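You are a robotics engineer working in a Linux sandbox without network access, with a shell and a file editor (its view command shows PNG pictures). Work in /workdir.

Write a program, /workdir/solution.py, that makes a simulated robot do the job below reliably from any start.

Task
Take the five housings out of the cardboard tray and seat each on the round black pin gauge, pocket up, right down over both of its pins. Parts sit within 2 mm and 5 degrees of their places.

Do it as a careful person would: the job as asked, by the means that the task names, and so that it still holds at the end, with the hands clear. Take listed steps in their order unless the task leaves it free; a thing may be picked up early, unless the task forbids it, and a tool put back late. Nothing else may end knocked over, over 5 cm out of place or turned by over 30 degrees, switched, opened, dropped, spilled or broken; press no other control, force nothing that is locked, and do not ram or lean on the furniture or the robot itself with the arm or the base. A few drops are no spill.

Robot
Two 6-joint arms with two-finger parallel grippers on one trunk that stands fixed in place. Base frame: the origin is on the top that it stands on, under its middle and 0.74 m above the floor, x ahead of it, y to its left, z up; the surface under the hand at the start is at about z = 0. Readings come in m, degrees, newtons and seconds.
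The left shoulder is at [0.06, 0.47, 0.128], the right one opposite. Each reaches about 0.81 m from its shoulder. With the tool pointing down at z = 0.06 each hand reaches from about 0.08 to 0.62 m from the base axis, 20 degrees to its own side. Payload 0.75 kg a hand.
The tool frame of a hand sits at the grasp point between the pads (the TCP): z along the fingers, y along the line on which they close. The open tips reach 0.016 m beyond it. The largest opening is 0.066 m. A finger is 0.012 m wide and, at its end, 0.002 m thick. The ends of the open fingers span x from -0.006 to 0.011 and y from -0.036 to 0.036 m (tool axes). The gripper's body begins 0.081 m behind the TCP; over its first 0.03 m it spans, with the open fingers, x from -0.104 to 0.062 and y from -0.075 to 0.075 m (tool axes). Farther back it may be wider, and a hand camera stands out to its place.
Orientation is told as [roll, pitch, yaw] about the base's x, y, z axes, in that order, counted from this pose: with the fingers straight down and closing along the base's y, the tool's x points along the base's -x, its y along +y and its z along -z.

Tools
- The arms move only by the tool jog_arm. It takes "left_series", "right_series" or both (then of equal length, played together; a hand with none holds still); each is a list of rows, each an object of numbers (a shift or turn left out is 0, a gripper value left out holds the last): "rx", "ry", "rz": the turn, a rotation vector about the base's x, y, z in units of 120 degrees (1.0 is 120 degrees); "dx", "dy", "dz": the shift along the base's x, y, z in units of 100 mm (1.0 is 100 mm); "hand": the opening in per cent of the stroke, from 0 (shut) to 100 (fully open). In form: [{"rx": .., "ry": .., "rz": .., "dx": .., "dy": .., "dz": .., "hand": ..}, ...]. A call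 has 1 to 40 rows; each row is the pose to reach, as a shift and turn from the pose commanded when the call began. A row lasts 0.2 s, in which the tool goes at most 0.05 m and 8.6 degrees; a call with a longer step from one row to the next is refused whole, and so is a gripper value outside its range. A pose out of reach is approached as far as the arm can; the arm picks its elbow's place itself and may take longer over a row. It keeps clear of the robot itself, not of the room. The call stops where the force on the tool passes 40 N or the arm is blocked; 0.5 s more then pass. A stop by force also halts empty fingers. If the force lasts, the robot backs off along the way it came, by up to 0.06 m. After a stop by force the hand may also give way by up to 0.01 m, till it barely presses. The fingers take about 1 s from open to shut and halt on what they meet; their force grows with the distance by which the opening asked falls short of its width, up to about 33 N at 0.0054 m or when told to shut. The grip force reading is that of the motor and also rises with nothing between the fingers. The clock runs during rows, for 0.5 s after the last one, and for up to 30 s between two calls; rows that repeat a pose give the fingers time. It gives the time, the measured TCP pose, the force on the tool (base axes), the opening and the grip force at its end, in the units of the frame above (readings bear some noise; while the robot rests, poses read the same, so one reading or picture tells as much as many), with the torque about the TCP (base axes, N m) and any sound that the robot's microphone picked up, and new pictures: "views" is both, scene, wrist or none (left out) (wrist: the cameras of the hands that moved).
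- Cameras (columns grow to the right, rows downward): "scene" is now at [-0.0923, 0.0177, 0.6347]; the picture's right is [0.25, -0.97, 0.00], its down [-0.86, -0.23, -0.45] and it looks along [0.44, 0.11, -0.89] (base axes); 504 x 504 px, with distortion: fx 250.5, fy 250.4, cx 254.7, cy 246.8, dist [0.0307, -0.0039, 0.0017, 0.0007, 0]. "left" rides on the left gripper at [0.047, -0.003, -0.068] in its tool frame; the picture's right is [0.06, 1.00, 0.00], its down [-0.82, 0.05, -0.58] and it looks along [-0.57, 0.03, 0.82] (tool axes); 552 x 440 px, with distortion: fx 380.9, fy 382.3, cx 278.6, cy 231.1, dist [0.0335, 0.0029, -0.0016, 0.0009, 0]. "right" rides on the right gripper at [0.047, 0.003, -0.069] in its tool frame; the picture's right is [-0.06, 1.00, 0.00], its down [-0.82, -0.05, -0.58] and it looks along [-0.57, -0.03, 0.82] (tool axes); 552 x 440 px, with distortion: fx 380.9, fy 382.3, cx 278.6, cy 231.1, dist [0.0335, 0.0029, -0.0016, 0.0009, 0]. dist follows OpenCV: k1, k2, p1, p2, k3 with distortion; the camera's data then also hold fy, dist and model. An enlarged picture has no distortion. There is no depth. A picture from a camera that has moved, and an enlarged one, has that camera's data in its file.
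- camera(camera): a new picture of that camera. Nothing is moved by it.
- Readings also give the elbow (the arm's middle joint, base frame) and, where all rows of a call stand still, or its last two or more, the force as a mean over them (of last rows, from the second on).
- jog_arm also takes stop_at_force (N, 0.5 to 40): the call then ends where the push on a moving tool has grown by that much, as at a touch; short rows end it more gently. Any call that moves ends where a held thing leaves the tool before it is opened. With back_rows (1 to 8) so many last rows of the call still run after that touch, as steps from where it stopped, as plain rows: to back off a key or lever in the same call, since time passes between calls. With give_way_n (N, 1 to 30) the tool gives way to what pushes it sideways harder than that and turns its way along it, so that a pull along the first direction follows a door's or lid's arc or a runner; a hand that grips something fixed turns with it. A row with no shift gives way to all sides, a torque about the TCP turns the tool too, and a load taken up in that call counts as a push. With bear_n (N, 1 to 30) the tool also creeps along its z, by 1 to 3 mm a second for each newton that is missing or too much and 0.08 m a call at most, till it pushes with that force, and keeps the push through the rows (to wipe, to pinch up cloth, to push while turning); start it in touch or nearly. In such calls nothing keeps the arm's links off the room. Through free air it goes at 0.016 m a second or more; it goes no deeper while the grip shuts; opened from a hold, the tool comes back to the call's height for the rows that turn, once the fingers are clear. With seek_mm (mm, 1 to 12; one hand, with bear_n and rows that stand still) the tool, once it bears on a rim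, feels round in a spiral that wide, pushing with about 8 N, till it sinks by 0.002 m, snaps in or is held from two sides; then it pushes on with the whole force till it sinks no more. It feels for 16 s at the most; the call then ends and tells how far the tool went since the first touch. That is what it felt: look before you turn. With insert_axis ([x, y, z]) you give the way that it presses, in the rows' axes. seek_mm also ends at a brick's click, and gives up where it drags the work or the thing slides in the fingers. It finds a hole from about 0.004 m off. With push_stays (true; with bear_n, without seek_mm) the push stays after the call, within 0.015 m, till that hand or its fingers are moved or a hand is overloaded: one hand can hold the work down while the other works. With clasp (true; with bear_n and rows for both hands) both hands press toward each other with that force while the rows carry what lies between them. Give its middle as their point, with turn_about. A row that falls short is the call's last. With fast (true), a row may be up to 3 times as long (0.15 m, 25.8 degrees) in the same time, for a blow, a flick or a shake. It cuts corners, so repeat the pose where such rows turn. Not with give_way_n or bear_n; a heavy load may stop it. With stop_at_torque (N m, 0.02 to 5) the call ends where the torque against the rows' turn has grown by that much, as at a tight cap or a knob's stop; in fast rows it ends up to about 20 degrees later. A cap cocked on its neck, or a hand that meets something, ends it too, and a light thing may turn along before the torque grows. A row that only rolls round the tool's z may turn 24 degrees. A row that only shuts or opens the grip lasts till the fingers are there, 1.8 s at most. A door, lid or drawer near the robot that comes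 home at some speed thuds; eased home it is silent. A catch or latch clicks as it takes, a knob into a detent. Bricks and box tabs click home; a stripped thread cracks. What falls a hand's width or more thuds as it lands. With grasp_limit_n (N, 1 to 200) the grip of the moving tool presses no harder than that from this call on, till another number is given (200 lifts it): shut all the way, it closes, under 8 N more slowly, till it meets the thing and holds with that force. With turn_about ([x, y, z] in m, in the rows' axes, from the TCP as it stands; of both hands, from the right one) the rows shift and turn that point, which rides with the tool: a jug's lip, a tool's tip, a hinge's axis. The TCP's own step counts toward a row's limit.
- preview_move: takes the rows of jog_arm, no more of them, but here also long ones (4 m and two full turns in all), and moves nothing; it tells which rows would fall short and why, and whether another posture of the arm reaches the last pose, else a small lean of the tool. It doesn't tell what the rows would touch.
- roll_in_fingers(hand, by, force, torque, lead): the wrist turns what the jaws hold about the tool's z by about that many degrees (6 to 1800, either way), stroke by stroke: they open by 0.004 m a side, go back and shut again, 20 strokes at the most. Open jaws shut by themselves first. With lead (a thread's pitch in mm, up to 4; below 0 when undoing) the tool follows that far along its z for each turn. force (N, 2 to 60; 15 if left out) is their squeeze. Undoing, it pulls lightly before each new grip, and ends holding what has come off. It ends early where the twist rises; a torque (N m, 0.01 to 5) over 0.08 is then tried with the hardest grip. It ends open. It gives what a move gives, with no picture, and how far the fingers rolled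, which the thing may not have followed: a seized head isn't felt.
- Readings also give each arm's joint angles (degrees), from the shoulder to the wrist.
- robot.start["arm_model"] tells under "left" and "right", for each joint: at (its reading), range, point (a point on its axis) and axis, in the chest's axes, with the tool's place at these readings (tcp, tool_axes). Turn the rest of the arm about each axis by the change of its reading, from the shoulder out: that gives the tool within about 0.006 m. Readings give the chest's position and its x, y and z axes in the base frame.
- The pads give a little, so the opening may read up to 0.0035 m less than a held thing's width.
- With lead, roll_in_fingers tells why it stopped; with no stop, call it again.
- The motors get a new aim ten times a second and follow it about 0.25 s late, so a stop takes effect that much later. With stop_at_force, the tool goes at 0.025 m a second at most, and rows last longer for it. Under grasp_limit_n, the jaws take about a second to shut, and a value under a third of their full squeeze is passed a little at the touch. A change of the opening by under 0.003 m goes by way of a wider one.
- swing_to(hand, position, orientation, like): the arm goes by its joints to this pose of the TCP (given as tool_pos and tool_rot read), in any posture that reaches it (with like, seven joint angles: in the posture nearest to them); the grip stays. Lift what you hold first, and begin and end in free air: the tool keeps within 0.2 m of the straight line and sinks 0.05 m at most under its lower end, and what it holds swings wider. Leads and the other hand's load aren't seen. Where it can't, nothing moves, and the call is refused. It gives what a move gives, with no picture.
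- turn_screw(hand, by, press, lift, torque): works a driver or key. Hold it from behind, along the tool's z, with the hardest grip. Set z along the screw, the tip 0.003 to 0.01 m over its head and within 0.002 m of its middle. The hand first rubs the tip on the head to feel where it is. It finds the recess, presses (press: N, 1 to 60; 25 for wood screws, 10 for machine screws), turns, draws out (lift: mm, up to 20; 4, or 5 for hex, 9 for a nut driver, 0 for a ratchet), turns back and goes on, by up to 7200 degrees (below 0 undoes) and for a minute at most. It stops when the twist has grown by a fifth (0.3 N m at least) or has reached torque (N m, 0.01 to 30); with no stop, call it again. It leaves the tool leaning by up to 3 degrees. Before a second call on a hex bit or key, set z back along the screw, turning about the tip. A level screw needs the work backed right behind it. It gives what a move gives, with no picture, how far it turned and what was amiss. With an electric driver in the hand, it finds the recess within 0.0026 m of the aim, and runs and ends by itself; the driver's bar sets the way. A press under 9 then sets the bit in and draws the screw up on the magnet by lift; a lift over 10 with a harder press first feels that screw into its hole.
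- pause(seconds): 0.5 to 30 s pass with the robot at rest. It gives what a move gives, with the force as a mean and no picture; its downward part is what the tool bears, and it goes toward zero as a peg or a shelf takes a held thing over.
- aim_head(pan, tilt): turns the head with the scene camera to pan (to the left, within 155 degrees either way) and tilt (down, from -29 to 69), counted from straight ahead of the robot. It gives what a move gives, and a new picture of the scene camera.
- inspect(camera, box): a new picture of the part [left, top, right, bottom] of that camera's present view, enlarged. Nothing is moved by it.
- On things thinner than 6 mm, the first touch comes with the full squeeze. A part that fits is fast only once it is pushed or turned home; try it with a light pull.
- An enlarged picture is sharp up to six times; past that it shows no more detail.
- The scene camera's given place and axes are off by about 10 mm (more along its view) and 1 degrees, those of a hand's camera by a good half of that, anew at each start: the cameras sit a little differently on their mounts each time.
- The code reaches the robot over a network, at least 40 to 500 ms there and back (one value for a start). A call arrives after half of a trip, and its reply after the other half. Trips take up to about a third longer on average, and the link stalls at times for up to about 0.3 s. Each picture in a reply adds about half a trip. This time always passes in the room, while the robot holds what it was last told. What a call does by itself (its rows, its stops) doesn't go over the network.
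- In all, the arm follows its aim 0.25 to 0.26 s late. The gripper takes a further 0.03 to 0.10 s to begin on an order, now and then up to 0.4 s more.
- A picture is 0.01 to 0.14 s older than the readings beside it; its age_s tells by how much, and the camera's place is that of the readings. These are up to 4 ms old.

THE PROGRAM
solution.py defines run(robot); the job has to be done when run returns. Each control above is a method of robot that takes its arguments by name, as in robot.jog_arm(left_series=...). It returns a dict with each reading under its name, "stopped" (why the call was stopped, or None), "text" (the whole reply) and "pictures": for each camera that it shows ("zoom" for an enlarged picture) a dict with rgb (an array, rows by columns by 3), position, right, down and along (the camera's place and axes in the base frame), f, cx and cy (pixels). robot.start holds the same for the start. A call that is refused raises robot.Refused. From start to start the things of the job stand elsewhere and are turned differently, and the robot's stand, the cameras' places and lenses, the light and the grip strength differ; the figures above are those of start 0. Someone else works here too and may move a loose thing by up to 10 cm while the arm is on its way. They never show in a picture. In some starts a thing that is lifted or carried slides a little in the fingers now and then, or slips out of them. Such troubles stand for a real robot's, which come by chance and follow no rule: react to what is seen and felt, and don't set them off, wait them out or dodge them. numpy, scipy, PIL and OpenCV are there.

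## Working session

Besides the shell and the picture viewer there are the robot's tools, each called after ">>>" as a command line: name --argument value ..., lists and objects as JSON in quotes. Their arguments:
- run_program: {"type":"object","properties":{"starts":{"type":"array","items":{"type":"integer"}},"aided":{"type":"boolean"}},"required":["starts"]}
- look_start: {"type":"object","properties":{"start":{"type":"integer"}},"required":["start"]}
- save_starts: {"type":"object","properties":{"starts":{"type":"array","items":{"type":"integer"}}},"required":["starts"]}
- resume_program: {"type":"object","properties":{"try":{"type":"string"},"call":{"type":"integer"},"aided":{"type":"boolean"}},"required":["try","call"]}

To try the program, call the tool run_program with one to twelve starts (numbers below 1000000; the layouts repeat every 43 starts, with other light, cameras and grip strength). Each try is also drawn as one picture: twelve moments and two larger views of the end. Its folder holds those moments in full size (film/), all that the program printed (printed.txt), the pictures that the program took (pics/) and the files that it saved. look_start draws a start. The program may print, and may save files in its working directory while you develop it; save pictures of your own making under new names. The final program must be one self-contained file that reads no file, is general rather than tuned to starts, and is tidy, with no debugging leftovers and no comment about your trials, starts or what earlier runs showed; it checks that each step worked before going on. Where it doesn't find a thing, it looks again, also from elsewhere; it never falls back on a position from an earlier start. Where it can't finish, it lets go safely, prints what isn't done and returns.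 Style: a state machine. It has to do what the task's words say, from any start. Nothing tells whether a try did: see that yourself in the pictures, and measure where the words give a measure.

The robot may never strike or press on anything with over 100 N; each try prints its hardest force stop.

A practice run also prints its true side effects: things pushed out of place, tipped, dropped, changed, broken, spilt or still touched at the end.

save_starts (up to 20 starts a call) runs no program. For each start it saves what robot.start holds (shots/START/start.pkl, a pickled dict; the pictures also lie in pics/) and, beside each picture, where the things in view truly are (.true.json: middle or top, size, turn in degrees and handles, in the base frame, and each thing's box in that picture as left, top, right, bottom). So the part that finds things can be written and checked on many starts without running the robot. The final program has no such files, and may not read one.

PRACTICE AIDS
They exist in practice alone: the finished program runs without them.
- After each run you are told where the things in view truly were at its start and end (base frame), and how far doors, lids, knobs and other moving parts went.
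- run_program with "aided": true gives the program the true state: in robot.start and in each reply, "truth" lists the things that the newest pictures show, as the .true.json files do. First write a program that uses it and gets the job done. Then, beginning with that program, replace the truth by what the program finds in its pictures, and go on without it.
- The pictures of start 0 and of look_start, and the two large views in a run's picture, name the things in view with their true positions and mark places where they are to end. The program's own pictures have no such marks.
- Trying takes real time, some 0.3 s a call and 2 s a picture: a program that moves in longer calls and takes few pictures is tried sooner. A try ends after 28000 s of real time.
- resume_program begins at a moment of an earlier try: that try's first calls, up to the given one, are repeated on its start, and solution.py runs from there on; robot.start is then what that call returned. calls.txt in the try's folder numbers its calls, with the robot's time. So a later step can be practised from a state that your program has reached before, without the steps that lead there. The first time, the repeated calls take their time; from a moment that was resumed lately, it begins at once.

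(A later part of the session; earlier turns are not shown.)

```bash
cd /workdir && cat src/f_job.py
```

```text
# ---------------------------------------------------------------- the job

TRAVEL_HEIGHT = 0.11
TILES = grid([0.12, 0.36, 0.6], span(0.48, 0.24), [0])

FROM_THE_HEAD = leeway(0.006, 0.003, 1, 180)
AT_FIRST_SIGHT = leeway(0.004, 0.005, 5, 180)
WHEN_TOPPLED = leeway(0.018, 0.006, 5, 20)
AT_REST = leeway(0.005, 0.003, 1.5, 4)
IN_THE_FINGERS = leeway(0.006, 0.004, 4, 8)
AFTER_A_SLIDE = leeway(0.015, 0.008, 12, 24)
ON_ARRIVAL = leeway(0.012, 0.005, 2, 2)
OFF_COURSE = leeway(0.03, 0.01, 5, 5)


def misfit(pose, goal):
    """Level offset and height at the worse of the two holes, and tilt, of a housing against a pose."""
    relative = inverse(goal) @ pose
    holes = np.array([(0, 0, 0), (EAR_OFFSET, 0, 0)])
    offsets = place(relative, holes) - holes
    return np.linalg.norm(offsets[:, :2], axis=1).max(), offsets[:, 2].max(), tilt_of(relative)


def nearest_first(points, centre):
    return sorted(points, key=lambda point: np.linalg.norm(point[:2] - centre[:2]))


class Job:
    """The state machine. Each state is a method that returns the next state.

    prepare > locate_gauge > meet_gauge > survey > choose > approach > take > carry, and then
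    either set_down > survey, or line_up > lower > release > check > survey, until finish.
    seek and sweep look for a missing housing, and shove frees one that cannot be gripped;
    recover and put_aside follow any trouble.
    """

    def __init__(self, robot):
        self.robot = robot
        self.arms = [Arm(robot, side) for side in ("left", "right")]
        self.head = Head(robot)
        self.bench = Bench([arm.chain.shoulder for arm in self.arms])
        self.seater = None      # the arm on the gauge's side
        self.gauge_bias = None  # that arm's bias when it last saw the gauge
        self.move = None        # the carry under way
        self.held = None        # the pose of the housing in the grip frame
        self.left_at = None     # where a housing last left the fingers, unless it is seated
        self.accounted = 0      # how many housings were known when last counted
        self.patience = 90      # spent by every move begun, every trouble and every vain search

    def run(self):
        state = self.prepare
        while state:
            try:
                state = state()
            except (Trouble, ValueError, self.robot.Refused) as trouble:
                print(f"{state.__name__}: {trouble}")
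                self.patience -= 1
                state = self.recover if self.patience > -6 else None
        missing = COUNT - len(self.bench.placed)
        print(f"Not done: {missing} of the {COUNT} housings not seated." if missing else "All housings are seated.")

    # ---- moving

    def rise(self, arm):
        if arm.pose[2, 3] < TRAVEL_HEIGHT - 0.015:
            arm.glide(arm.chain.unfolded(raised(arm.pose, TRAVEL_HEIGHT - arm.pose[2, 3])), 0.012)

    def park(self, but=None):
        for arm in self.arms:
            if arm is not but and spacing(arm.pose, arm.parking) > 0.03:
                self.rise(arm)
                arm.glide(arm.parking)

    def go_to_look(self, arm, pose):
        self.park(but=arm)
        self.rise(arm)
        if arm.opening < STROKE - 0.002:
            arm.set_opening(STROKE)
        arm.glide(arm.chain.unfolded(pose, 0.015))
        return arm.look()

    def let_go(self):
        arm = self.move.arm
        arm.set_opening(self.move.grasp.opening)
        self.left_at, self.held = (arm.pose @ self.held)[:3, 3], None

    # ---- looking

    def search(self, centre, half=0.13):
        """The loose housings that the head camera shows about a place."""
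        bench = self.bench
        view = self.head.enlarge(centre, half + 0.02)
        bench.hide_walls(view)
        found = find_housings(view, centre[:2] - half, centre[:2] + half, 0, [1], FROM_THE_HEAD)
        for seen in found:
            position, sight = seen.pose[:3, 3], seen.pose[:3, 3] - view.eye
            on_floor = position + sight * (bench.floor_at(position) - position[2]) / sight[2]
            seen.pose = level_frame(on_floor, yaw_of(seen.pose))
        return [seen for seen in found if not (bench.on_gauge(seen.pose[:3, 3]) or bench.given_up(seen.pose))]

    def search_toppled(self, view, centre, half, but=None):
        """The first housing, if any, that a picture shows lying any way about a place besides the known ones."""
        bench = self.bench
        bench.hide_walls(view)
        for pose in bench.housings():
            if pose is not but:
                hide_housing(view, pose)
        for spot in find_busy_places(view, centre[:2] - half, centre[:2] + half)[:3]:
            seen = find_toppled(view, spot, bench.floor_at(spot))
            if seen.quality > CLEAR_FIT and not bench.given_up(seen.pose):
                return [seen]
        return []

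    def find_again(self, view, housing):
        """The pose at which a hand camera shows a housing that it has come to take."""
        centre = place(housing, MIDDLE)
        found = []
        if not toppled(housing):
            scales = np.arange(0.88, 1.13, 0.03)
            found = find_housings(view, centre[:2] - 0.06, centre[:2] + 0.06, housing[2, 3], scales, AT_FIRST_SIGHT, 8)
            found = [seen for seen in found if spacing(seen.pose, housing) < 0.03]
        if not found:
            found = self.search_toppled(view, centre, 0.04, housing)
        if toppled(housing):
            expected = measure_housing(view, housing, WHEN_TOPPLED)
            found = [seen for seen in found if seen.quality > expected.quality + 0.04] or distinct([expected])
        return found[0].pose if found and spacing(found[0].pose, housing) < 0.04 else None

    def check_stations(self):
        """Strike off the seated housings that the head camera no longer shows as seated."""
        bench = self.bench
        if bench.placed:
            view = self.head.enlarge(bench.gauge[:3, 3], 0.13)
            for number, pose in list(bench.placed.items()):
                seen = measure_housing(view, pose, AT_REST)
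                if seen.quality < GOOD_FIT or np.linalg.norm(difference(seen.pose, pose)[3:]) > 4 * DEG:
                    self.left_at = bench.placed.pop(number)[:3, 3]

    def sight_housing(self):
        """Measure the housing that the fingers are nearing."""
        move = self.move
        view = move.arm.look()
        self.bench.hide_walls(view)
        seen = measure_housing(view, move.housing, AT_REST)
        if seen.quality < GOOD_FIT or misfit(seen.pose, move.housing)[0] > 0.006:
            raise Trouble("the housing is no longer where it was")
        self.take_in(seen.pose)

    def take_in(self, seen):
        """Correct the arm by a surveyed housing; a stray one is itself corrected."""
        if self.bench.is_stray(self.move.housing):
            self.move.housing[:] = seen
        else:
            self.move.arm.correct(seen, self.move.housing)

    def sight_held(self):
        """Measure how the housing sits in the fingers; gives the picture without it.

        A toppled housing may show too few edges; for it, the fingers' opening is proof enough.
        """
        arm = self.move.arm
        if not self.move.grasp.holds_at(arm.opening):
            raise Trouble("the fingers hold no housing")
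        view = arm.look()
        seen = measure_housing(view, arm.pose @ self.held, IN_THE_FINGERS)
        if seen.quality < 0.72:
            seen = best_of(seen, measure_housing(view, arm.pose @ self.held, AFTER_A_SLIDE))
        if seen.quality > GOOD_FIT:
            self.held = inverse(arm.pose) @ seen.pose
        elif not toppled(self.move.housing):
            raise Trouble("the housing does not show in the fingers")
        hide_housing(view, arm.pose @ self.held)
        return view

    def sight_gauge(self, view, arm, needed=True):
        """Measure the gauge, and correct the arm by it."""
        gauge, stations = self.bench.gauge, self.bench.placed
        for pose in self.bench.loose + self.bench.strays:
            hide_housing(view, pose)
        seen = measure_gauge(view, gauge, stations, ON_ARRIVAL)
        if seen.quality < 0.65:
            by_pins = find_gauge(view, gauge, 0.036, 10 * DEG).pose
            seen = best_of(seen, measure_gauge(view, seen.pose, stations, OFF_COURSE),
                           measure_gauge(view, by_pins, stations, ON_ARRIVAL))
        if seen.quality > GOOD_FIT:
            arm.correct(seen.pose, gauge)
            self.gauge_bias = arm.bias.copy()
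        elif needed:
            raise Trouble("the hand camera does not show the gauge")

    def enter(self, pose, view):
        """Enter a housing that a hand camera has measured, as seated or as a stray; gives the next state."""
        bench = self.bench
        for number in bench.free_stations():
            offset, height, tilt = misfit(pose, bench.station(number))
            if offset < 0.0018 and height < 0.0018 and tilt < 3.5 * DEG:
                bench.placed[number], self.left_at = bench.station(number), None
                return self.survey
        bench.add_stray(pose, view.eye)
        return self.choose

    # ---- states

    def prepare(self):
        """Park the arms and learn how their cameras sit."""
        for arm in self.arms:
            if not arm.calibrated:
                arm.swing(arm.joints_for(moved(arm.parking, turn=(0, 0, self.patience % 3 * 40 * DEG))))
                arm.set_opening(0.05)
                arm.calibrate()
        return self.locate_gauge

    def locate_gauge(self):
        self.head.turn()
        for disc in find_discs(self.head.overview(), TABLE_LOW, TABLE_HIGH)[:4]:
            seen = find_gauge(self.head.enlarge(disc, 0.13), level_frame(disc, 0), 0.012, 36 * DEG)
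            if seen.quality > GOOD_FIT:
                pose = self.head.level_by(seen.pose)
                self.bench.gauge = level_frame(pose[:3, 3], yaw_of(pose))
                for arm in self.arms:
                    arm.chain.limit = self.bench.edge(self.head.wide, np.sign(arm.chain.shoulder[1])) + 0.033
                return self.meet_gauge
        raise Trouble("the gauge is not in view")

    def meet_gauge(self):
        """Show the gauge to the nearer arm, which will seat the housings."""
        centre = self.bench.gauge[:3, 3]
        arm = nearer_first(self.arms, centre)[0]
        above = level_frame(centre, arm.chain.bearing(centre)) @ frame((-0.06, 0, 0.11)) @ POINTING_DOWN
        self.sight_gauge(self.go_to_look(arm, above), arm)
        self.seater = arm
        return self.survey

    def survey(self):
        """With the arms out of the way, find the tray and the housings."""
        bench = self.bench
        self.move = None
        self.park()
        wide = self.head.overview()
        self.check_stations()
        if len(bench.placed) == COUNT:
            return self.finish
        tray = find_tray(wide, TABLE_LOW, TABLE_HIGH)
        if tray is None or tray.quality < GOOD_FIT:
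            self.head.turn()
            raise Trouble("the tray is not in view")
        bench.tray = tray.pose
        likely = [] if self.left_at is None else [self.left_at]
        likely += [place(bench.tray, (0, y, 0)) for y in (-0.11, 0.11)]
        for pose in bench.loose:
            if np.abs(np.array(likely) - pose[:3, 3]).max(1).min() > 0.12:
                likely.append(pose[:3, 3])
        wanted = self.accounted if self.accounted > len(bench.placed) else COUNT
        found = []
        for centre in likely + nearest_first(TILES, bench.tray[:3, 3]):
            found = distinct(found + self.search(centre))
            bench.loose = [seen.pose for seen in found[:COUNT - len(bench.placed)]]
            bench.strays = [stray for stray in bench.strays
                            if all(wide.gap(stray, pose) > 0.02 for pose in bench.loose)]
            if len(bench.housings()) >= wanted:
                break
        if len(bench.housings()) < max(self.accounted, len(bench.placed) + 1):
            return self.seek
        self.accounted = len(bench.housings())
        return self.choose

    def seek(self):
        """Look with the head camera for a housing that does not lie flat on the bench."""
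        bench = self.bench
        centre = bench.tray[:3, 3] if self.left_at is None else self.left_at
        for seen in self.search_toppled(self.head.enlarge(centre, 0.15), centre, 0.13):
            bench.add_stray(seen.pose, self.head.wide.eye)
            self.accounted = len(bench.housings())
            return self.choose
        return self.sweep

    def sweep(self):
        """Look with the hand cameras for a housing that the head camera does not show."""
        bench = self.bench
        bench.map_clutter(self.head.wide)
        first = bench.tray[:3, 3] if self.left_at is None else self.left_at * (1, 1, 0)
        for spot in [first] + nearest_first(grid(np.arange(0.12, 0.6, 0.14), span(0.5, 0.14), [0]), first):
            arm = nearer_first(self.arms, spot)[0]
            above = level_frame(spot, arm.chain.bearing(spot)) @ frame((-0.04, 0, 0.15)) @ POINTING_DOWN
            body = place(above, gripper_points(STROKE)[1])
            if arm.chain.reserve(above) < 0 or bench.clearance(body, spot).min() < 0.02:
                continue
            view = self.go_to_look(arm, above)
            found = find_housings(view, spot[:2] - 0.1, spot[:2] + 0.1, 0, np.arange(0.94, 1.32, 0.03), AT_FIRST_SIGHT)
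            for seen in bench.unknown(view, found) or bench.unknown(view, self.search_toppled(view, spot, 0.08)):
                self.accounted = len(bench.housings()) + 1
                return self.enter(seen.pose, view)
        self.accounted = len(bench.housings())
        self.patience -= 15
        self.head.turn()
        raise Trouble("a housing is missing")

    def choose(self):
        """Plan the next move. A housing that offers no hold is looked at anew, from close by."""
        bench = self.bench
        self.patience -= 1
        if self.patience <= 0:
            return self.finish
        bench.map_clutter(self.head.wide)
        self.move = next(filter(None, plans(bench, self.seater, self.arms)), None)
        if self.move:
            return self.approach
        housing = bench.housings()[0]
        bench.forget(housing)
        bench.failed_grasps.clear()
        self.left_at = housing[:3, 3]
        self.patience -= 5
        return self.sweep

    def approach(self):
        """From above the housing, make sure that it lies as planned."""
        move, bench = self.move, self.bench
        arm, housing, stray = move.arm, move.housing, bench.is_stray(move.housing)
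        standoff = (0.028, 0, -0.115) if stray else (0.012, 0, -0.1)
        view = self.go_to_look(arm, housing @ move.grasp.grip @ frame(standoff))
        seen = self.find_again(view, housing)
        if seen is None:
            arm.bias[:] = 0
            raise Trouble("the housing is not where it was")
        relative, shift = inverse(housing) @ seen, spacing(seen, housing)
        if tilt_of(relative) > 12 * DEG or (stray and shift > 0.025):
            bench.forget(housing)
            return self.enter(seen, view)
        if abs(yaw_of(relative)) > 8 * DEG:
            housing[:] = housing @ level_frame((0, 0, 0), yaw_of(relative))
            return self.choose
        bias = arm.bias.copy()
        self.take_in(seen)
        if stray or shift < 0.006:
            return self.shove if isinstance(move.grasp, Shove) else self.take
        self.park()
        view = self.head.enlarge(housing[:3, 3], 0.07)
        bench.hide_walls(view)
        again = measure_housing(view, housing, FROM_THE_HEAD)
        if again.quality < GOOD_FIT or view.gap(again.pose, housing) > 0.003:
            arm.bias = bias
            raise Trouble("the housing has been moved")
        return self.choose

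    def shove(self):
        """Push the housing out of its tight place with the shut fingers."""
        move = self.move
        arm, start = move.arm, move.housing @ move.grasp.grip
        arm.set_opening(0)
        arm.settle(raised(start, 0.06), 0.002)
        arm.glide(start, 0.004, learn=False)
        if arm.pose[2, 3] > start[2, 3] + 0.006:
            raise Trouble("the fingers do not get down behind the housing")
        arm.glide(moved(start, move.grasp.push), 0.005, learn=False)
        self.bench.forget(move.housing)
        self.left_at = move.goal[:3, 3]
        return self.survey

    def take(self):
        """Go down around the housing, looking on the way, and grip it."""
        move, bench = self.move, self.bench
        arm, grasp = move.arm, move.grasp
        arm.set_opening(grasp.opening)
        for distance, tolerance in ((0.06, 0.002), (0.022, 0.0006), (0, 0.0008)):
            arm.settle(move.housing @ grasp.grip @ frame((0, 0, -distance)), tolerance)
            self.sight_housing()
        grip = move.housing @ grasp.grip
        arm.settle(grip, 0.0008)
        x, y, depth = place(inverse(grip), arm.pose[:3, 3])
        if np.linalg.norm([x, y, min(depth, 0)]) > 0.003:
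            raise Trouble("the fingers do not get down around the housing")
        arm.set_opening(0)
        self.held = inverse(arm.pose) @ move.housing
        try:
            self.sight_held()
        except Trouble:
            self.let_go()
            raise
        bench.forget(move.housing)
        return self.carry

    def carry(self):
        """Lift the housing clear of what lies on its way, and bring it over its goal."""
        move = self.move
        arm = move.arm
        height = max(self.bench.highest_between(move.housing, move.goal), lowest(move.housing)) + 0.025
        for _ in range(3):
            arm.glide(raised(arm.pose, height - lowest(arm.pose @ self.held)), 0.008)
            self.sight_held()
            if lowest(arm.pose @ self.held) > height - 0.006:
                break
        if move.station is not None:
            arm.bias = self.gauge_bias.copy()
        arm.glide(raised(move.goal, height - lowest(move.goal)) @ inverse(self.held))
        view = self.sight_held()
        if move.station is None:
            return self.set_down
        self.sight_gauge(view, arm)
        return self.line_up

    def set_down(self):
        """Lower the housing until the bench holds the hand back, and let go.

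        The steps are the shorter the more the arm is folded, since it is then the stiffer.
        """
        arm, goal = self.move.arm, self.move.goal @ inverse(self.held)
        step = 0.01 * spacing(goal, frame(arm.chain.shoulder))
        arm.glide(raised(goal, 0.007), 0.008, learn=False)
        for height in np.arange(0.007 - step, -0.02, -step):
            before = arm.pose[2, 3]
            arm.glide(raised(goal, height), 0.004, learn=False)
            if before - arm.pose[2, 3] < 0.5 * step:
                break
        arm.relax()
        self.let_go()
        return self.survey

    def line_up(self):
        """Bring both holes over their pins."""
        move = self.move
        arm = move.arm
        move.tries += 1
        for height in (0.028,) + (0.016,) * 6:
            above = raised(move.goal, height)
            arm.settle(above @ inverse(self.held), 0.001 if height > 0.02 else 0.0002)
            self.sight_gauge(self.sight_held(), arm)
            offset, _, tilt = misfit(arm.pose @ self.held, above)
            if height < 0.02 and offset < 0.0008 and tilt < 1.5 * DEG:
                return self.lower
        raise Trouble("the housing does not line up with the pins")

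    def lower(self):
        """Go down over the pins; lift and line up anew if the housing is held back."""
        move = self.move
        arm = move.arm
        for height in (0.009, 0.004, -0.002):
            arm.nudge(raised(move.goal, height) @ inverse(self.held), learn=False)
            self.sight_gauge(self.sight_held(), arm, needed=False)
            gap = misfit(arm.pose @ self.held, move.goal)[1]
            if gap < (0.001 if height > 0 else 0.003):
                return self.release
            if gap - height > 0.006:
                break
        if move.tries > 3:
            raise Trouble("the housing does not go down over the pins")
        arm.glide(raised(arm.pose, 0.028 - gap), 0.005)
        return self.line_up

    def release(self):
        arm = self.move.arm
        arm.relax()
        self.let_go()
        arm.glide(raised(arm.pose, 0.035), 0.006)
        return self.check

    def check(self):
        """Measure the released housing against the gauge."""
        arm = self.move.arm
        view = arm.look()
        seen = measure_housing(view, self.move.goal, IN_THE_FINGERS)
        if seen.quality < GOOD_FIT:
            raise Trouble("the housing is not on its pins")
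        from_grip = inverse(arm.pose) @ seen.pose
        hide_housing(view, seen.pose)
        self.sight_gauge(view, arm)
        return self.enter(arm.pose @ from_grip, view)

    def recover(self):
        """Get the hands free and clear, and go back to looking."""
        move = self.move
        if move and any(pose is move.housing for pose in self.bench.housings()):
            self.bench.failed_grasps.append((move.grasp, move.housing))
            self.bench.forget(move.housing)
            self.left_at = move.housing[:3, 3]
        if self.held is not None:
            aloft = lowest(move.arm.pose @ self.held) > 0.01
            if aloft and move.grasp.holds_at(move.arm.opening) and self.patience > -3:
                return self.put_aside
            self.let_go()
        for arm in self.arms:
            arm.regain()
        if self.patience <= 0:
            return self.finish
        return self.survey if self.seater else self.prepare

    def put_aside(self):
        """Take the held housing to another free spot, so that it can be gripped afresh."""
        move, bench = self.move, self.bench
        arm = move.arm
        arm.regain()
        self.rise(arm)
        spots = [spot for spot in free_spots(bench, (arm, self.seater), None) if spacing(frame(spot), move.goal) > 0.05]
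        goal = choose_spot(bench, arm, move.grasp, self.seater, spots, None)
        move.goal = move.housing if goal is None else goal
        arm.glide(raised(move.goal, 0.09) @ inverse(self.held))
        return self.set_down

    def finish(self):
        self.park()


def run(robot):
    Job(robot).run()
```

```bash
cd /workdir && cat src/a_geometry.py src/c_arm.py
```

```text
"""Seat five housings on the pin gauge.

The head camera surveys the bench. A housing that the gauge's arm cannot take across its
diameter is first carried, pinched by its rim, to a free spot. Every grip and every seating
is guided by the hand camera, which measures the parts against models of their edges.
All lengths are in metres and all poses are 4 x 4 matrices.
"""
import itertools
from dataclasses import dataclass

import cv2
import numpy as np
from scipy import ndimage
from scipy.spatial.transform import Rotation

COUNT = 5
DEG = np.pi / 180
IDENTITY = np.eye(4)

# Housing. Origin: on the bore's axis at the underside; x points to the ear.
BODY_RADIUS, POCKET_RADIUS, STEP_RADIUS = 0.0253, 0.02345, 0.0212
HOUSING_HEIGHT, STEP_HEIGHT = 0.017, 0.0093
BOSS_RADIUS, BOSS_HEIGHT, BORE_RADIUS = 0.00778, 0.00822, 0.00517
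EAR_OFFSET, EAR_RADIUS, EAR_HOLE_RADIUS = 0.0338, 0.0071, 0.00431
NOTCH, NOTCH_HEIGHT = (217, 263), 0.0127
MIDDLE = np.array([0, 0, HOUSING_HEIGHT / 2])
SCREW_HOLES = [(-0.01681, 0.00986, 0.0091), (-0.00653, -0.01819, 0.0091)]

# Gauge. Origin: the middle of the plate's top; x points to one of the stations.
PLATE_RADIUS, PLATE_HEIGHT = 0.1052, 0.0175
STATION_RADIUS, SCREW_RADIUS = 0.06765, 0.0934
BORE_PIN_HEIGHT, EAR_PIN_HEIGHT = 0.0119, 0.009

# Tray. Origin: the middle of its underside; y runs along it.
TRAY_OUTER, TRAY_INNER = np.array([0.1013, 0.2297]), np.array([0.0994, 0.2174])
TRAY_HEIGHT, TRAY_FLOOR = 0.05, 0.003

# Gripper. The grip frame has the tool's axes and lies midway between the fingertips.
TIP_IN_TOOL = np.array([0.0036, 0.0, 0.016])
STROKE = 0.066
POINTING_DOWN = np.diag([-1.0, 1.0, -1.0, 1.0])


# ---------------------------------------------------------------- poses

def frame(position=(0, 0, 0), turn=(0, 0, 0)):
    """The pose with this position and rotation vector."""
    pose = np.eye(4)
    pose[:3, :3] = cv2.Rodrigues(np.asarray(turn, float))[0]
    pose[:3, 3] = position
    return pose


def level_frame(position, yaw):
    return frame(position, (0, 0, yaw))


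def frame_from_axes(axes, position):
    left, _, right = np.linalg.svd(np.asarray(axes, float).T)
    pose = frame(position)
    pose[:3, :3] = left @ right
    return pose


def inverse(pose):
    return np.linalg.inv(pose)


def place(pose, points):
    return np.asarray(points, float) @ pose[:3, :3].T + pose[:3, 3]


def turn_of(pose):
    return Rotation.from_matrix(pose[:3, :3]).as_rotvec()


def yaw_of(pose):
    return np.arctan2(pose[1, 0] - pose[0, 1], pose[0, 0] + pose[1, 1])


def tilt_of(pose):
    return np.arccos(np.clip(pose[2, 2], -1, 1))


def toppled(pose):
    return tilt_of(pose) > 20 * DEG


def difference(goal, pose):
    """Shift and rotation vector, in the outer axes, that take pose to goal."""
    return np.r_[goal[:3, 3] - pose[:3, 3], turn_of(goal @ inverse(pose))]


def moved(pose, shift=(0, 0, 0), turn=(0, 0, 0)):
    """The pose shifted, and turned about its own origin, in the outer axes."""
    result = frame(turn=turn) @ pose
    result[:3, 3] = pose[:3, 3] + shift
    return result


def raised(pose, height):
    return moved(pose, (0, 0, height))


def unit(vector):
    return vector / np.linalg.norm(vector)


def spacing(first, second):
    """Horizontal distance between two poses."""
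    return np.linalg.norm(first[:2, 3] - second[:2, 3])


def station(number):
    """A seated housing's pose in the gauge's frame."""
    return level_frame((0, 0, 0), number * 2 * np.pi / COUNT) @ level_frame((STATION_RADIUS, 0, 0), np.pi)


def span(reach, step):
    """Values a step apart about zero, within reach of it."""
    count = int(reach / step + 1e-6)
    return np.arange(-count, count + 1) * step


def grid(*axes):
    return np.stack(np.meshgrid(*axes, indexing="ij"), -1).reshape(-1, len(axes))


# ---------------------------------------------------------------- arms

class Trouble(Exception):
    """A step did not work."""


JOINTS = [0, 1, 3, 4, 5, 6]
TOOL_IN_GRIP = frame(-TIP_IN_TOOL)


class Chain:
    """An arm's kinematics, from its joint angles to the grip frame."""

    def __init__(self, start, side):
        model = start["arm_model"][side]
        chest = frame_from_axes(start["chest axes"], start["chest position"])
        self.home = np.radians(model["at"])[JOINTS]
        self.pivots = place(chest, model["point"])[JOINTS]
        self.axes = np.array(model["axis"])[JOINTS] @ chest[:3, :3].T
        self.axes /= np.linalg.norm(self.axes, axis=1, keepdims=True)
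        self.home_pose = chest @ frame_from_axes(model["tool_axes"], model["tcp"]) @ frame(TIP_IN_TOOL)
        self.shoulder = self.pivots[1]
        self.wrist = place(inverse(self.home_pose), self.pivots[4])
        self.upper, self.fore = (np.linalg.norm(self.pivots[a] - self.pivots[b]) for a, b in ((1, 2), (2, 4)))
        self.limit = abs(self.shoulder[1]) + 0.1   # how far to its own side the upper arm may swing

    def forward(self, joints):
        """The grip's pose and its Jacobian."""
        pose, axes, pivots = IDENTITY, [], []
        for axis, pivot, angle in zip(self.axes, self.pivots, joints - self.home):
            axes.append(pose[:3, :3] @ axis)
            pivots.append(place(pose, pivot))
            link = frame(turn=axis * angle)
            link[:3, 3] = pivot - link[:3, :3] @ pivot
            pose = pose @ link
        pose = pose @ self.home_pose
        return pose, np.hstack([np.cross(axes, pose[:3, 3] - pivots), axes]).T

    def pose(self, joints):
        return self.forward(joints)[0]

    def bearing(self, point):
        return np.arctan2(point[1] - self.shoulder[1], point[0] - self.shoulder[0])

    def reach(self, goal):
        """The way from the shoulder to the wrist, and the upper arm's slope, at this pose."""
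        way = place(goal, self.wrist) - self.shoulder
        direct = np.linalg.norm(way)
        bend = np.arccos(min((self.upper ** 2 + direct ** 2 - self.fore ** 2) / (2 * self.upper * direct), 1))
        return way, np.arcsin(way[2] / direct) + bend

    def wrist_angles(self, goal):
        """The forearm's twist, the wrist's bend and the hand's roll at this pose."""
        way, slope = self.reach(goal)
        x, y = unit(way[:2])
        along = unit(way - self.upper * np.array([x * np.cos(slope), y * np.cos(slope), np.sin(slope)]))
        side = (-y, x, 0)
        return Rotation.from_matrix(np.array([np.cross(side, along), side, along]) @ goal[:3, :3]).as_euler("ZYZ")

    def elbow_room(self, goal):
        """How far the back of the upper arm stays inside its limit at this pose."""
        way, slope = self.reach(goal)
        x, y = unit(way[:2])
        back = 0.08 - self.upper * np.cos(slope)
        return self.limit - abs(self.shoulder[1]) + back * y * np.sign(self.shoulder[1]) - 0.03 * abs(x)

    def unfolded(self, goal, room=0.0):
        """The pose, moved away from the shoulder as far as it takes to leave the elbow this room."""
        bearing = self.bearing(place(goal, self.wrist))
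        options = (moved(goal, (out * np.cos(bearing), out * np.sin(bearing), 0)) for out in np.arange(0, 0.15, 0.002))
        return next((option for option in options if self.elbow_room(option) >= room), goal)

    def reserve(self, goal):
        """Length to spare before the arm is stretched or folded, or the wrist bent or rolled, too far."""
        way, (twist, bend, roll) = self.reach(goal)[0], self.wrist_angles(goal)
        arm = min(self.upper + self.fore - 0.02 - np.linalg.norm(way), np.hypot(*way[:2]) - 0.11, self.elbow_room(goal))
        wrist = min(60 * DEG - abs(twist), bend - 30 * DEG, 122 * DEG - bend, 0.5 * (162 * DEG - abs(roll)))
        return min(arm, 0.2 * wrist)

    def solve(self, goal, joints=None):
        """The joint angles, near the given ones or else with the elbow up, that reach the goal."""
        if joints is None:
            sense, (twist, bend, roll) = np.sign(self.axes[0, 2]), self.wrist_angles(goal)
            bearing = self.bearing(place(goal, self.wrist))
            joints = np.array([sense * bearing, 0.2, 1.4, sense * twist, bend, sense * roll])
        for _ in range(40):
            pose, jacobian = self.forward(joints)
            error = difference(goal, pose)
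            if np.abs(error).max() < 1e-6:
                return joints
            step = np.linalg.solve(jacobian.T @ jacobian + 1e-6 * np.eye(6), jacobian.T @ error)
            joints = joints + step * min(1.0, 0.4 / np.abs(step).max())
        raise Trouble("a pose is out of reach")


class Arm:
    """One arm with its gripper and hand camera.

    Friction leaves each joint behind its aim, so the aim leads by a learnt amount: a sag, plus
    a drag in the way of travel. At the shoulder, both grow as the arm stretches out. The readings
    also differ from the true pose; that bias, in the joints and as a shift, is corrected whenever
    the hand camera sees a thing whose pose is known.
    """

    MIDDLE_REACH = 0.36
    SAG_PER_METRE, DRAG_PER_METRE = np.radians([0, -3.4, 0, 0, 0, 0]), np.radians([0, 1.85, 0, 0, 0, 0])
    BIAS_SPREAD = np.r_[np.radians([1, 1, 1, 3, 3, 3]), 0.015, 0.015, 0.005]
    SCATTER = 0.09 * DEG
    WEIGHTS = np.array([1, 1, 0.5, 0.04, 0.04, 0.04])

    def __init__(self, robot, side):
        self.robot, self.side = robot, side
        self.chain = Chain(robot.start, side)
        self.sag = np.radians([0, -1.0, -0.4, 0, 0.05, 0])
        self.drag = np.radians([0.15, 0.92, 0.42, 0.15, 0.2, 0.17])
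        self.bias = np.zeros(9)
        self.aim = None
        self.parking = level_frame(self.chain.shoulder * (1, 0.94, 0) + (0.24, 0, 0.2), 0) @ POINTING_DOWN
        self.read(robot.start)
        self.lens = inverse(self.pose) @ camera_pose(robot.start["pictures"][side])
        self.calibrated = False

    @property
    def pose(self):
        """Where the grip is believed to be."""
        return moved(self.chain.pose(self.joints + self.bias[:6]), self.bias[6:])

    def joints_for(self, goal, near=None):
        seed = None if near is None else near + self.bias[:6]
        return self.chain.solve(moved(goal, -self.bias[6:]), seed) - self.bias[:6]

    def read(self, reply):
        joints = np.radians(reply[f"{self.side}_joint angles"])[JOINTS]
        pose, jacobian = self.chain.forward(joints)
        tool = (pose @ TOOL_IN_GRIP)[:3, 3]
        slopes = jacobian[:3] + np.cross(jacobian[3:].T, tool - pose[:3, 3]).T
        gap = np.array(reply[f"{self.side}_tool_pos"]) - tool
        self.joints = joints + slopes.T @ np.linalg.solve(slopes @ slopes.T + 0.01 * np.eye(3), gap)
        self.opening = reply[f"{self.side}_gripper_width"]
        self.fell_short = any("out of reach" in key for key in reply)
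        if reply["stopped"] or self.fell_short:
            self.aim = None
            raise Trouble(f"the {self.side} arm stopped: {reply['stopped'] or 'a pose is out of its reach'}")

    def swing(self, joints):
        """Go by the joints, after which the aim is known exactly."""
        tool = self.chain.pose(joints) @ TOOL_IN_GRIP
        angles = Rotation.from_matrix((tool @ POINTING_DOWN)[:3, :3]).as_euler("xyz", degrees=True)
        like = np.degrees(np.insert(joints, 2, 0))
        self.aim = None
        self.read(self.robot.swing_to(hand=self.side, position=tool[:3, 3].tolist(), orientation=angles.tolist(),
                                      like=like.tolist()))
        self.aim = joints

    def jog(self, changes):
        """Send shifts and turns of the tool as rows."""
        rows = np.array(changes) / np.repeat([0.1, 120 * DEG], 3)
        rows = [dict(zip(("dx", "dy", "dz", "rx", "ry", "rz"), row)) for row in rows.tolist()]
        self.aim = None
        self.read(self.robot.jog_arm(**{f"{self.side}_series": rows}))

    def play(self, aims):
        """Send aims for the joints as rows."""
        steps = []
        for before, after in zip([self.aim] + aims, aims):
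            change = difference(self.chain.pose(after), self.chain.pose(before))
            count = int(max(np.linalg.norm(change[:3]) / 0.04, np.linalg.norm(change[3:]) / (7.5 * DEG))) + 1
            steps += list(np.linspace(before, after, count + 1)[1:])
        for first in range(0, len(steps), 40):
            part, origin = steps[first:first + 40], self.chain.pose(self.aim) @ TOOL_IN_GRIP
            self.jog([difference(self.chain.pose(aim) @ TOOL_IN_GRIP, origin) for aim in part])
            self.aim = part[-1]

    def aim_for(self, joints, way=0):
        """The aim that brings the joints to these readings as they go this way, or that lets them rest there."""
        stretch = np.linalg.norm(self.chain.reach(self.chain.pose(joints))[0][:2]) - self.MIDDLE_REACH
        return joints + self.sag + stretch * self.SAG_PER_METRE + way * (self.drag + stretch * self.DRAG_PER_METRE)

    def follow(self, path, learn):
        """Lead the joints along a path of readings, then leave them without a pull."""
        path = np.vstack([self.joints, path])
        ways = np.clip(np.diff(path, axis=0) / (0.02 * DEG), -1, 1)
        aims = [self.aim_for(joints, way) for joints, way in zip(path, [ways[0], *ways])]
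        self.play(aims + [aims[-1]] * 3 + [self.aim_for(path[-1])])
        if learn:
            lag = np.clip(path[-1] - self.joints, -0.5 * DEG, 0.5 * DEG) * np.abs(ways[-1])
            self.sag += 0.2 * lag
            self.drag = np.maximum(self.drag + 0.15 * lag * ways[-1], 0.05 * DEG)

    def glide(self, goal, stride=0.02, learn=True):
        """Go in a straight line, bent away from the shoulder where the elbow needs room."""
        start, first, last = self.pose, self.joints, self.joints_for(goal)
        room = min(0.025, self.chain.elbow_room(start), self.chain.elbow_room(goal)) - 0.001
        way = goal[:3, 3] - start[:3, 3]
        count = int(max(np.linalg.norm(way) / stride, np.abs(last - first).max() / (5 * DEG))) + 1
        path = []
        for share in np.arange(1, count + 1) / count:
            joints = first + share * (last - first)
            pose = self.chain.pose(joints + self.bias[:6])
            pose[:3, 3] = start[:3, 3] + share * way
            path.append(self.joints_for(self.chain.unfolded(pose, room), joints))
        self.follow(path, learn)

    def nudge(self, goal, learn=True):
        """A short, fine move. Each joint that moves adds its scatter, so only useful ones do."""
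        slopes = self.chain.forward(self.joints + self.bias[:6])[1] * self.WEIGHTS[:, None]
        error = difference(goal, self.pose) * self.WEIGHTS
        options = []
        for used in grid(*[(0, 1)] * 6):
            step = np.linalg.pinv(slopes * used) @ error * used
            options.append((np.sum((slopes @ step - error) ** 2) + np.sum((slopes * used * self.SCATTER) ** 2), step))
        step = min(options, key=lambda option: option[0])[1]
        if step.any():
            count = int(np.linalg.norm(slopes @ step) / 0.003) + 1
            self.follow([self.joints + step * (k + 1) / count for k in range(count)], learn)
        return step.any()

    def off(self, goal):
        """How far the grip is from a pose, with height and turns weighed as level lengths."""
        return np.abs(difference(goal, self.pose) * self.WEIGHTS).max()

    def settle(self, goal, tolerance):
        """Go to a nearby pose, to within this tolerance if the joints allow."""
        if self.off(goal) > 0.005:
            self.glide(goal, 0.005)
        for _ in range(3):
            if self.off(goal) < tolerance or not self.nudge(goal):
                break

    def relax(self):
        """Stop pushing on whatever the hand has met."""
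        self.play([self.aim_for(self.joints)] * 2)

    def regain(self):
        """After a stop the aim is not known: get up into free air, and take a new one there."""
        if self.aim is None:
            back = 0.03 * self.fell_short * unit(difference(self.parking, self.pose)[:2])
            self.jog(np.linspace(0, np.r_[back, np.clip(0.09 - self.pose[2, 3], 0.01, 0.05), 0, 0, 0], 7)[1:])
            self.swing(self.aim_for(self.joints))

    def set_opening(self, opening):
        rows = [{"hand": float(np.clip(100 * opening / STROKE, 0, 100))}] * 3
        self.read(self.robot.jog_arm(**{f"{self.side}_series": rows}))

    def look(self):
        """A picture of the hand camera, without the fingers."""
        picture = self.robot.camera(camera=self.side)["pictures"][self.side]
        view = View(picture, self.pose @ self.lens)
        for side in (-1, 1):
            view.hide(place(self.pose, finger_corners(self.opening, side)))
        return view

    def calibrate(self):
        """Learn how the camera sits, from the fingers in its picture."""
        picture = self.robot.camera(camera=self.side)["pictures"][self.side]
        grip, quality = find_fingers(View(picture, self.lens), IDENTITY, self.opening)
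        if quality < 0.6:
            raise Trouble(f"the {self.side} camera does not show the fingers")
        self.lens, self.calibrated = inverse(grip) @ self.lens, True

    def correct(self, seen, actual):
        """Take in that a thing just seen at one pose is actually at another."""
        goal = actual @ inverse(seen) @ self.pose
        for _ in range(4):
            jacobian = self.chain.forward(self.joints + self.bias[:6])[1]
            slopes = np.hstack([jacobian, np.eye(6, 3)]) * self.BIAS_SPREAD
            self.bias += self.BIAS_SPREAD * (np.linalg.pinv(slopes) @ difference(goal, self.pose))
```

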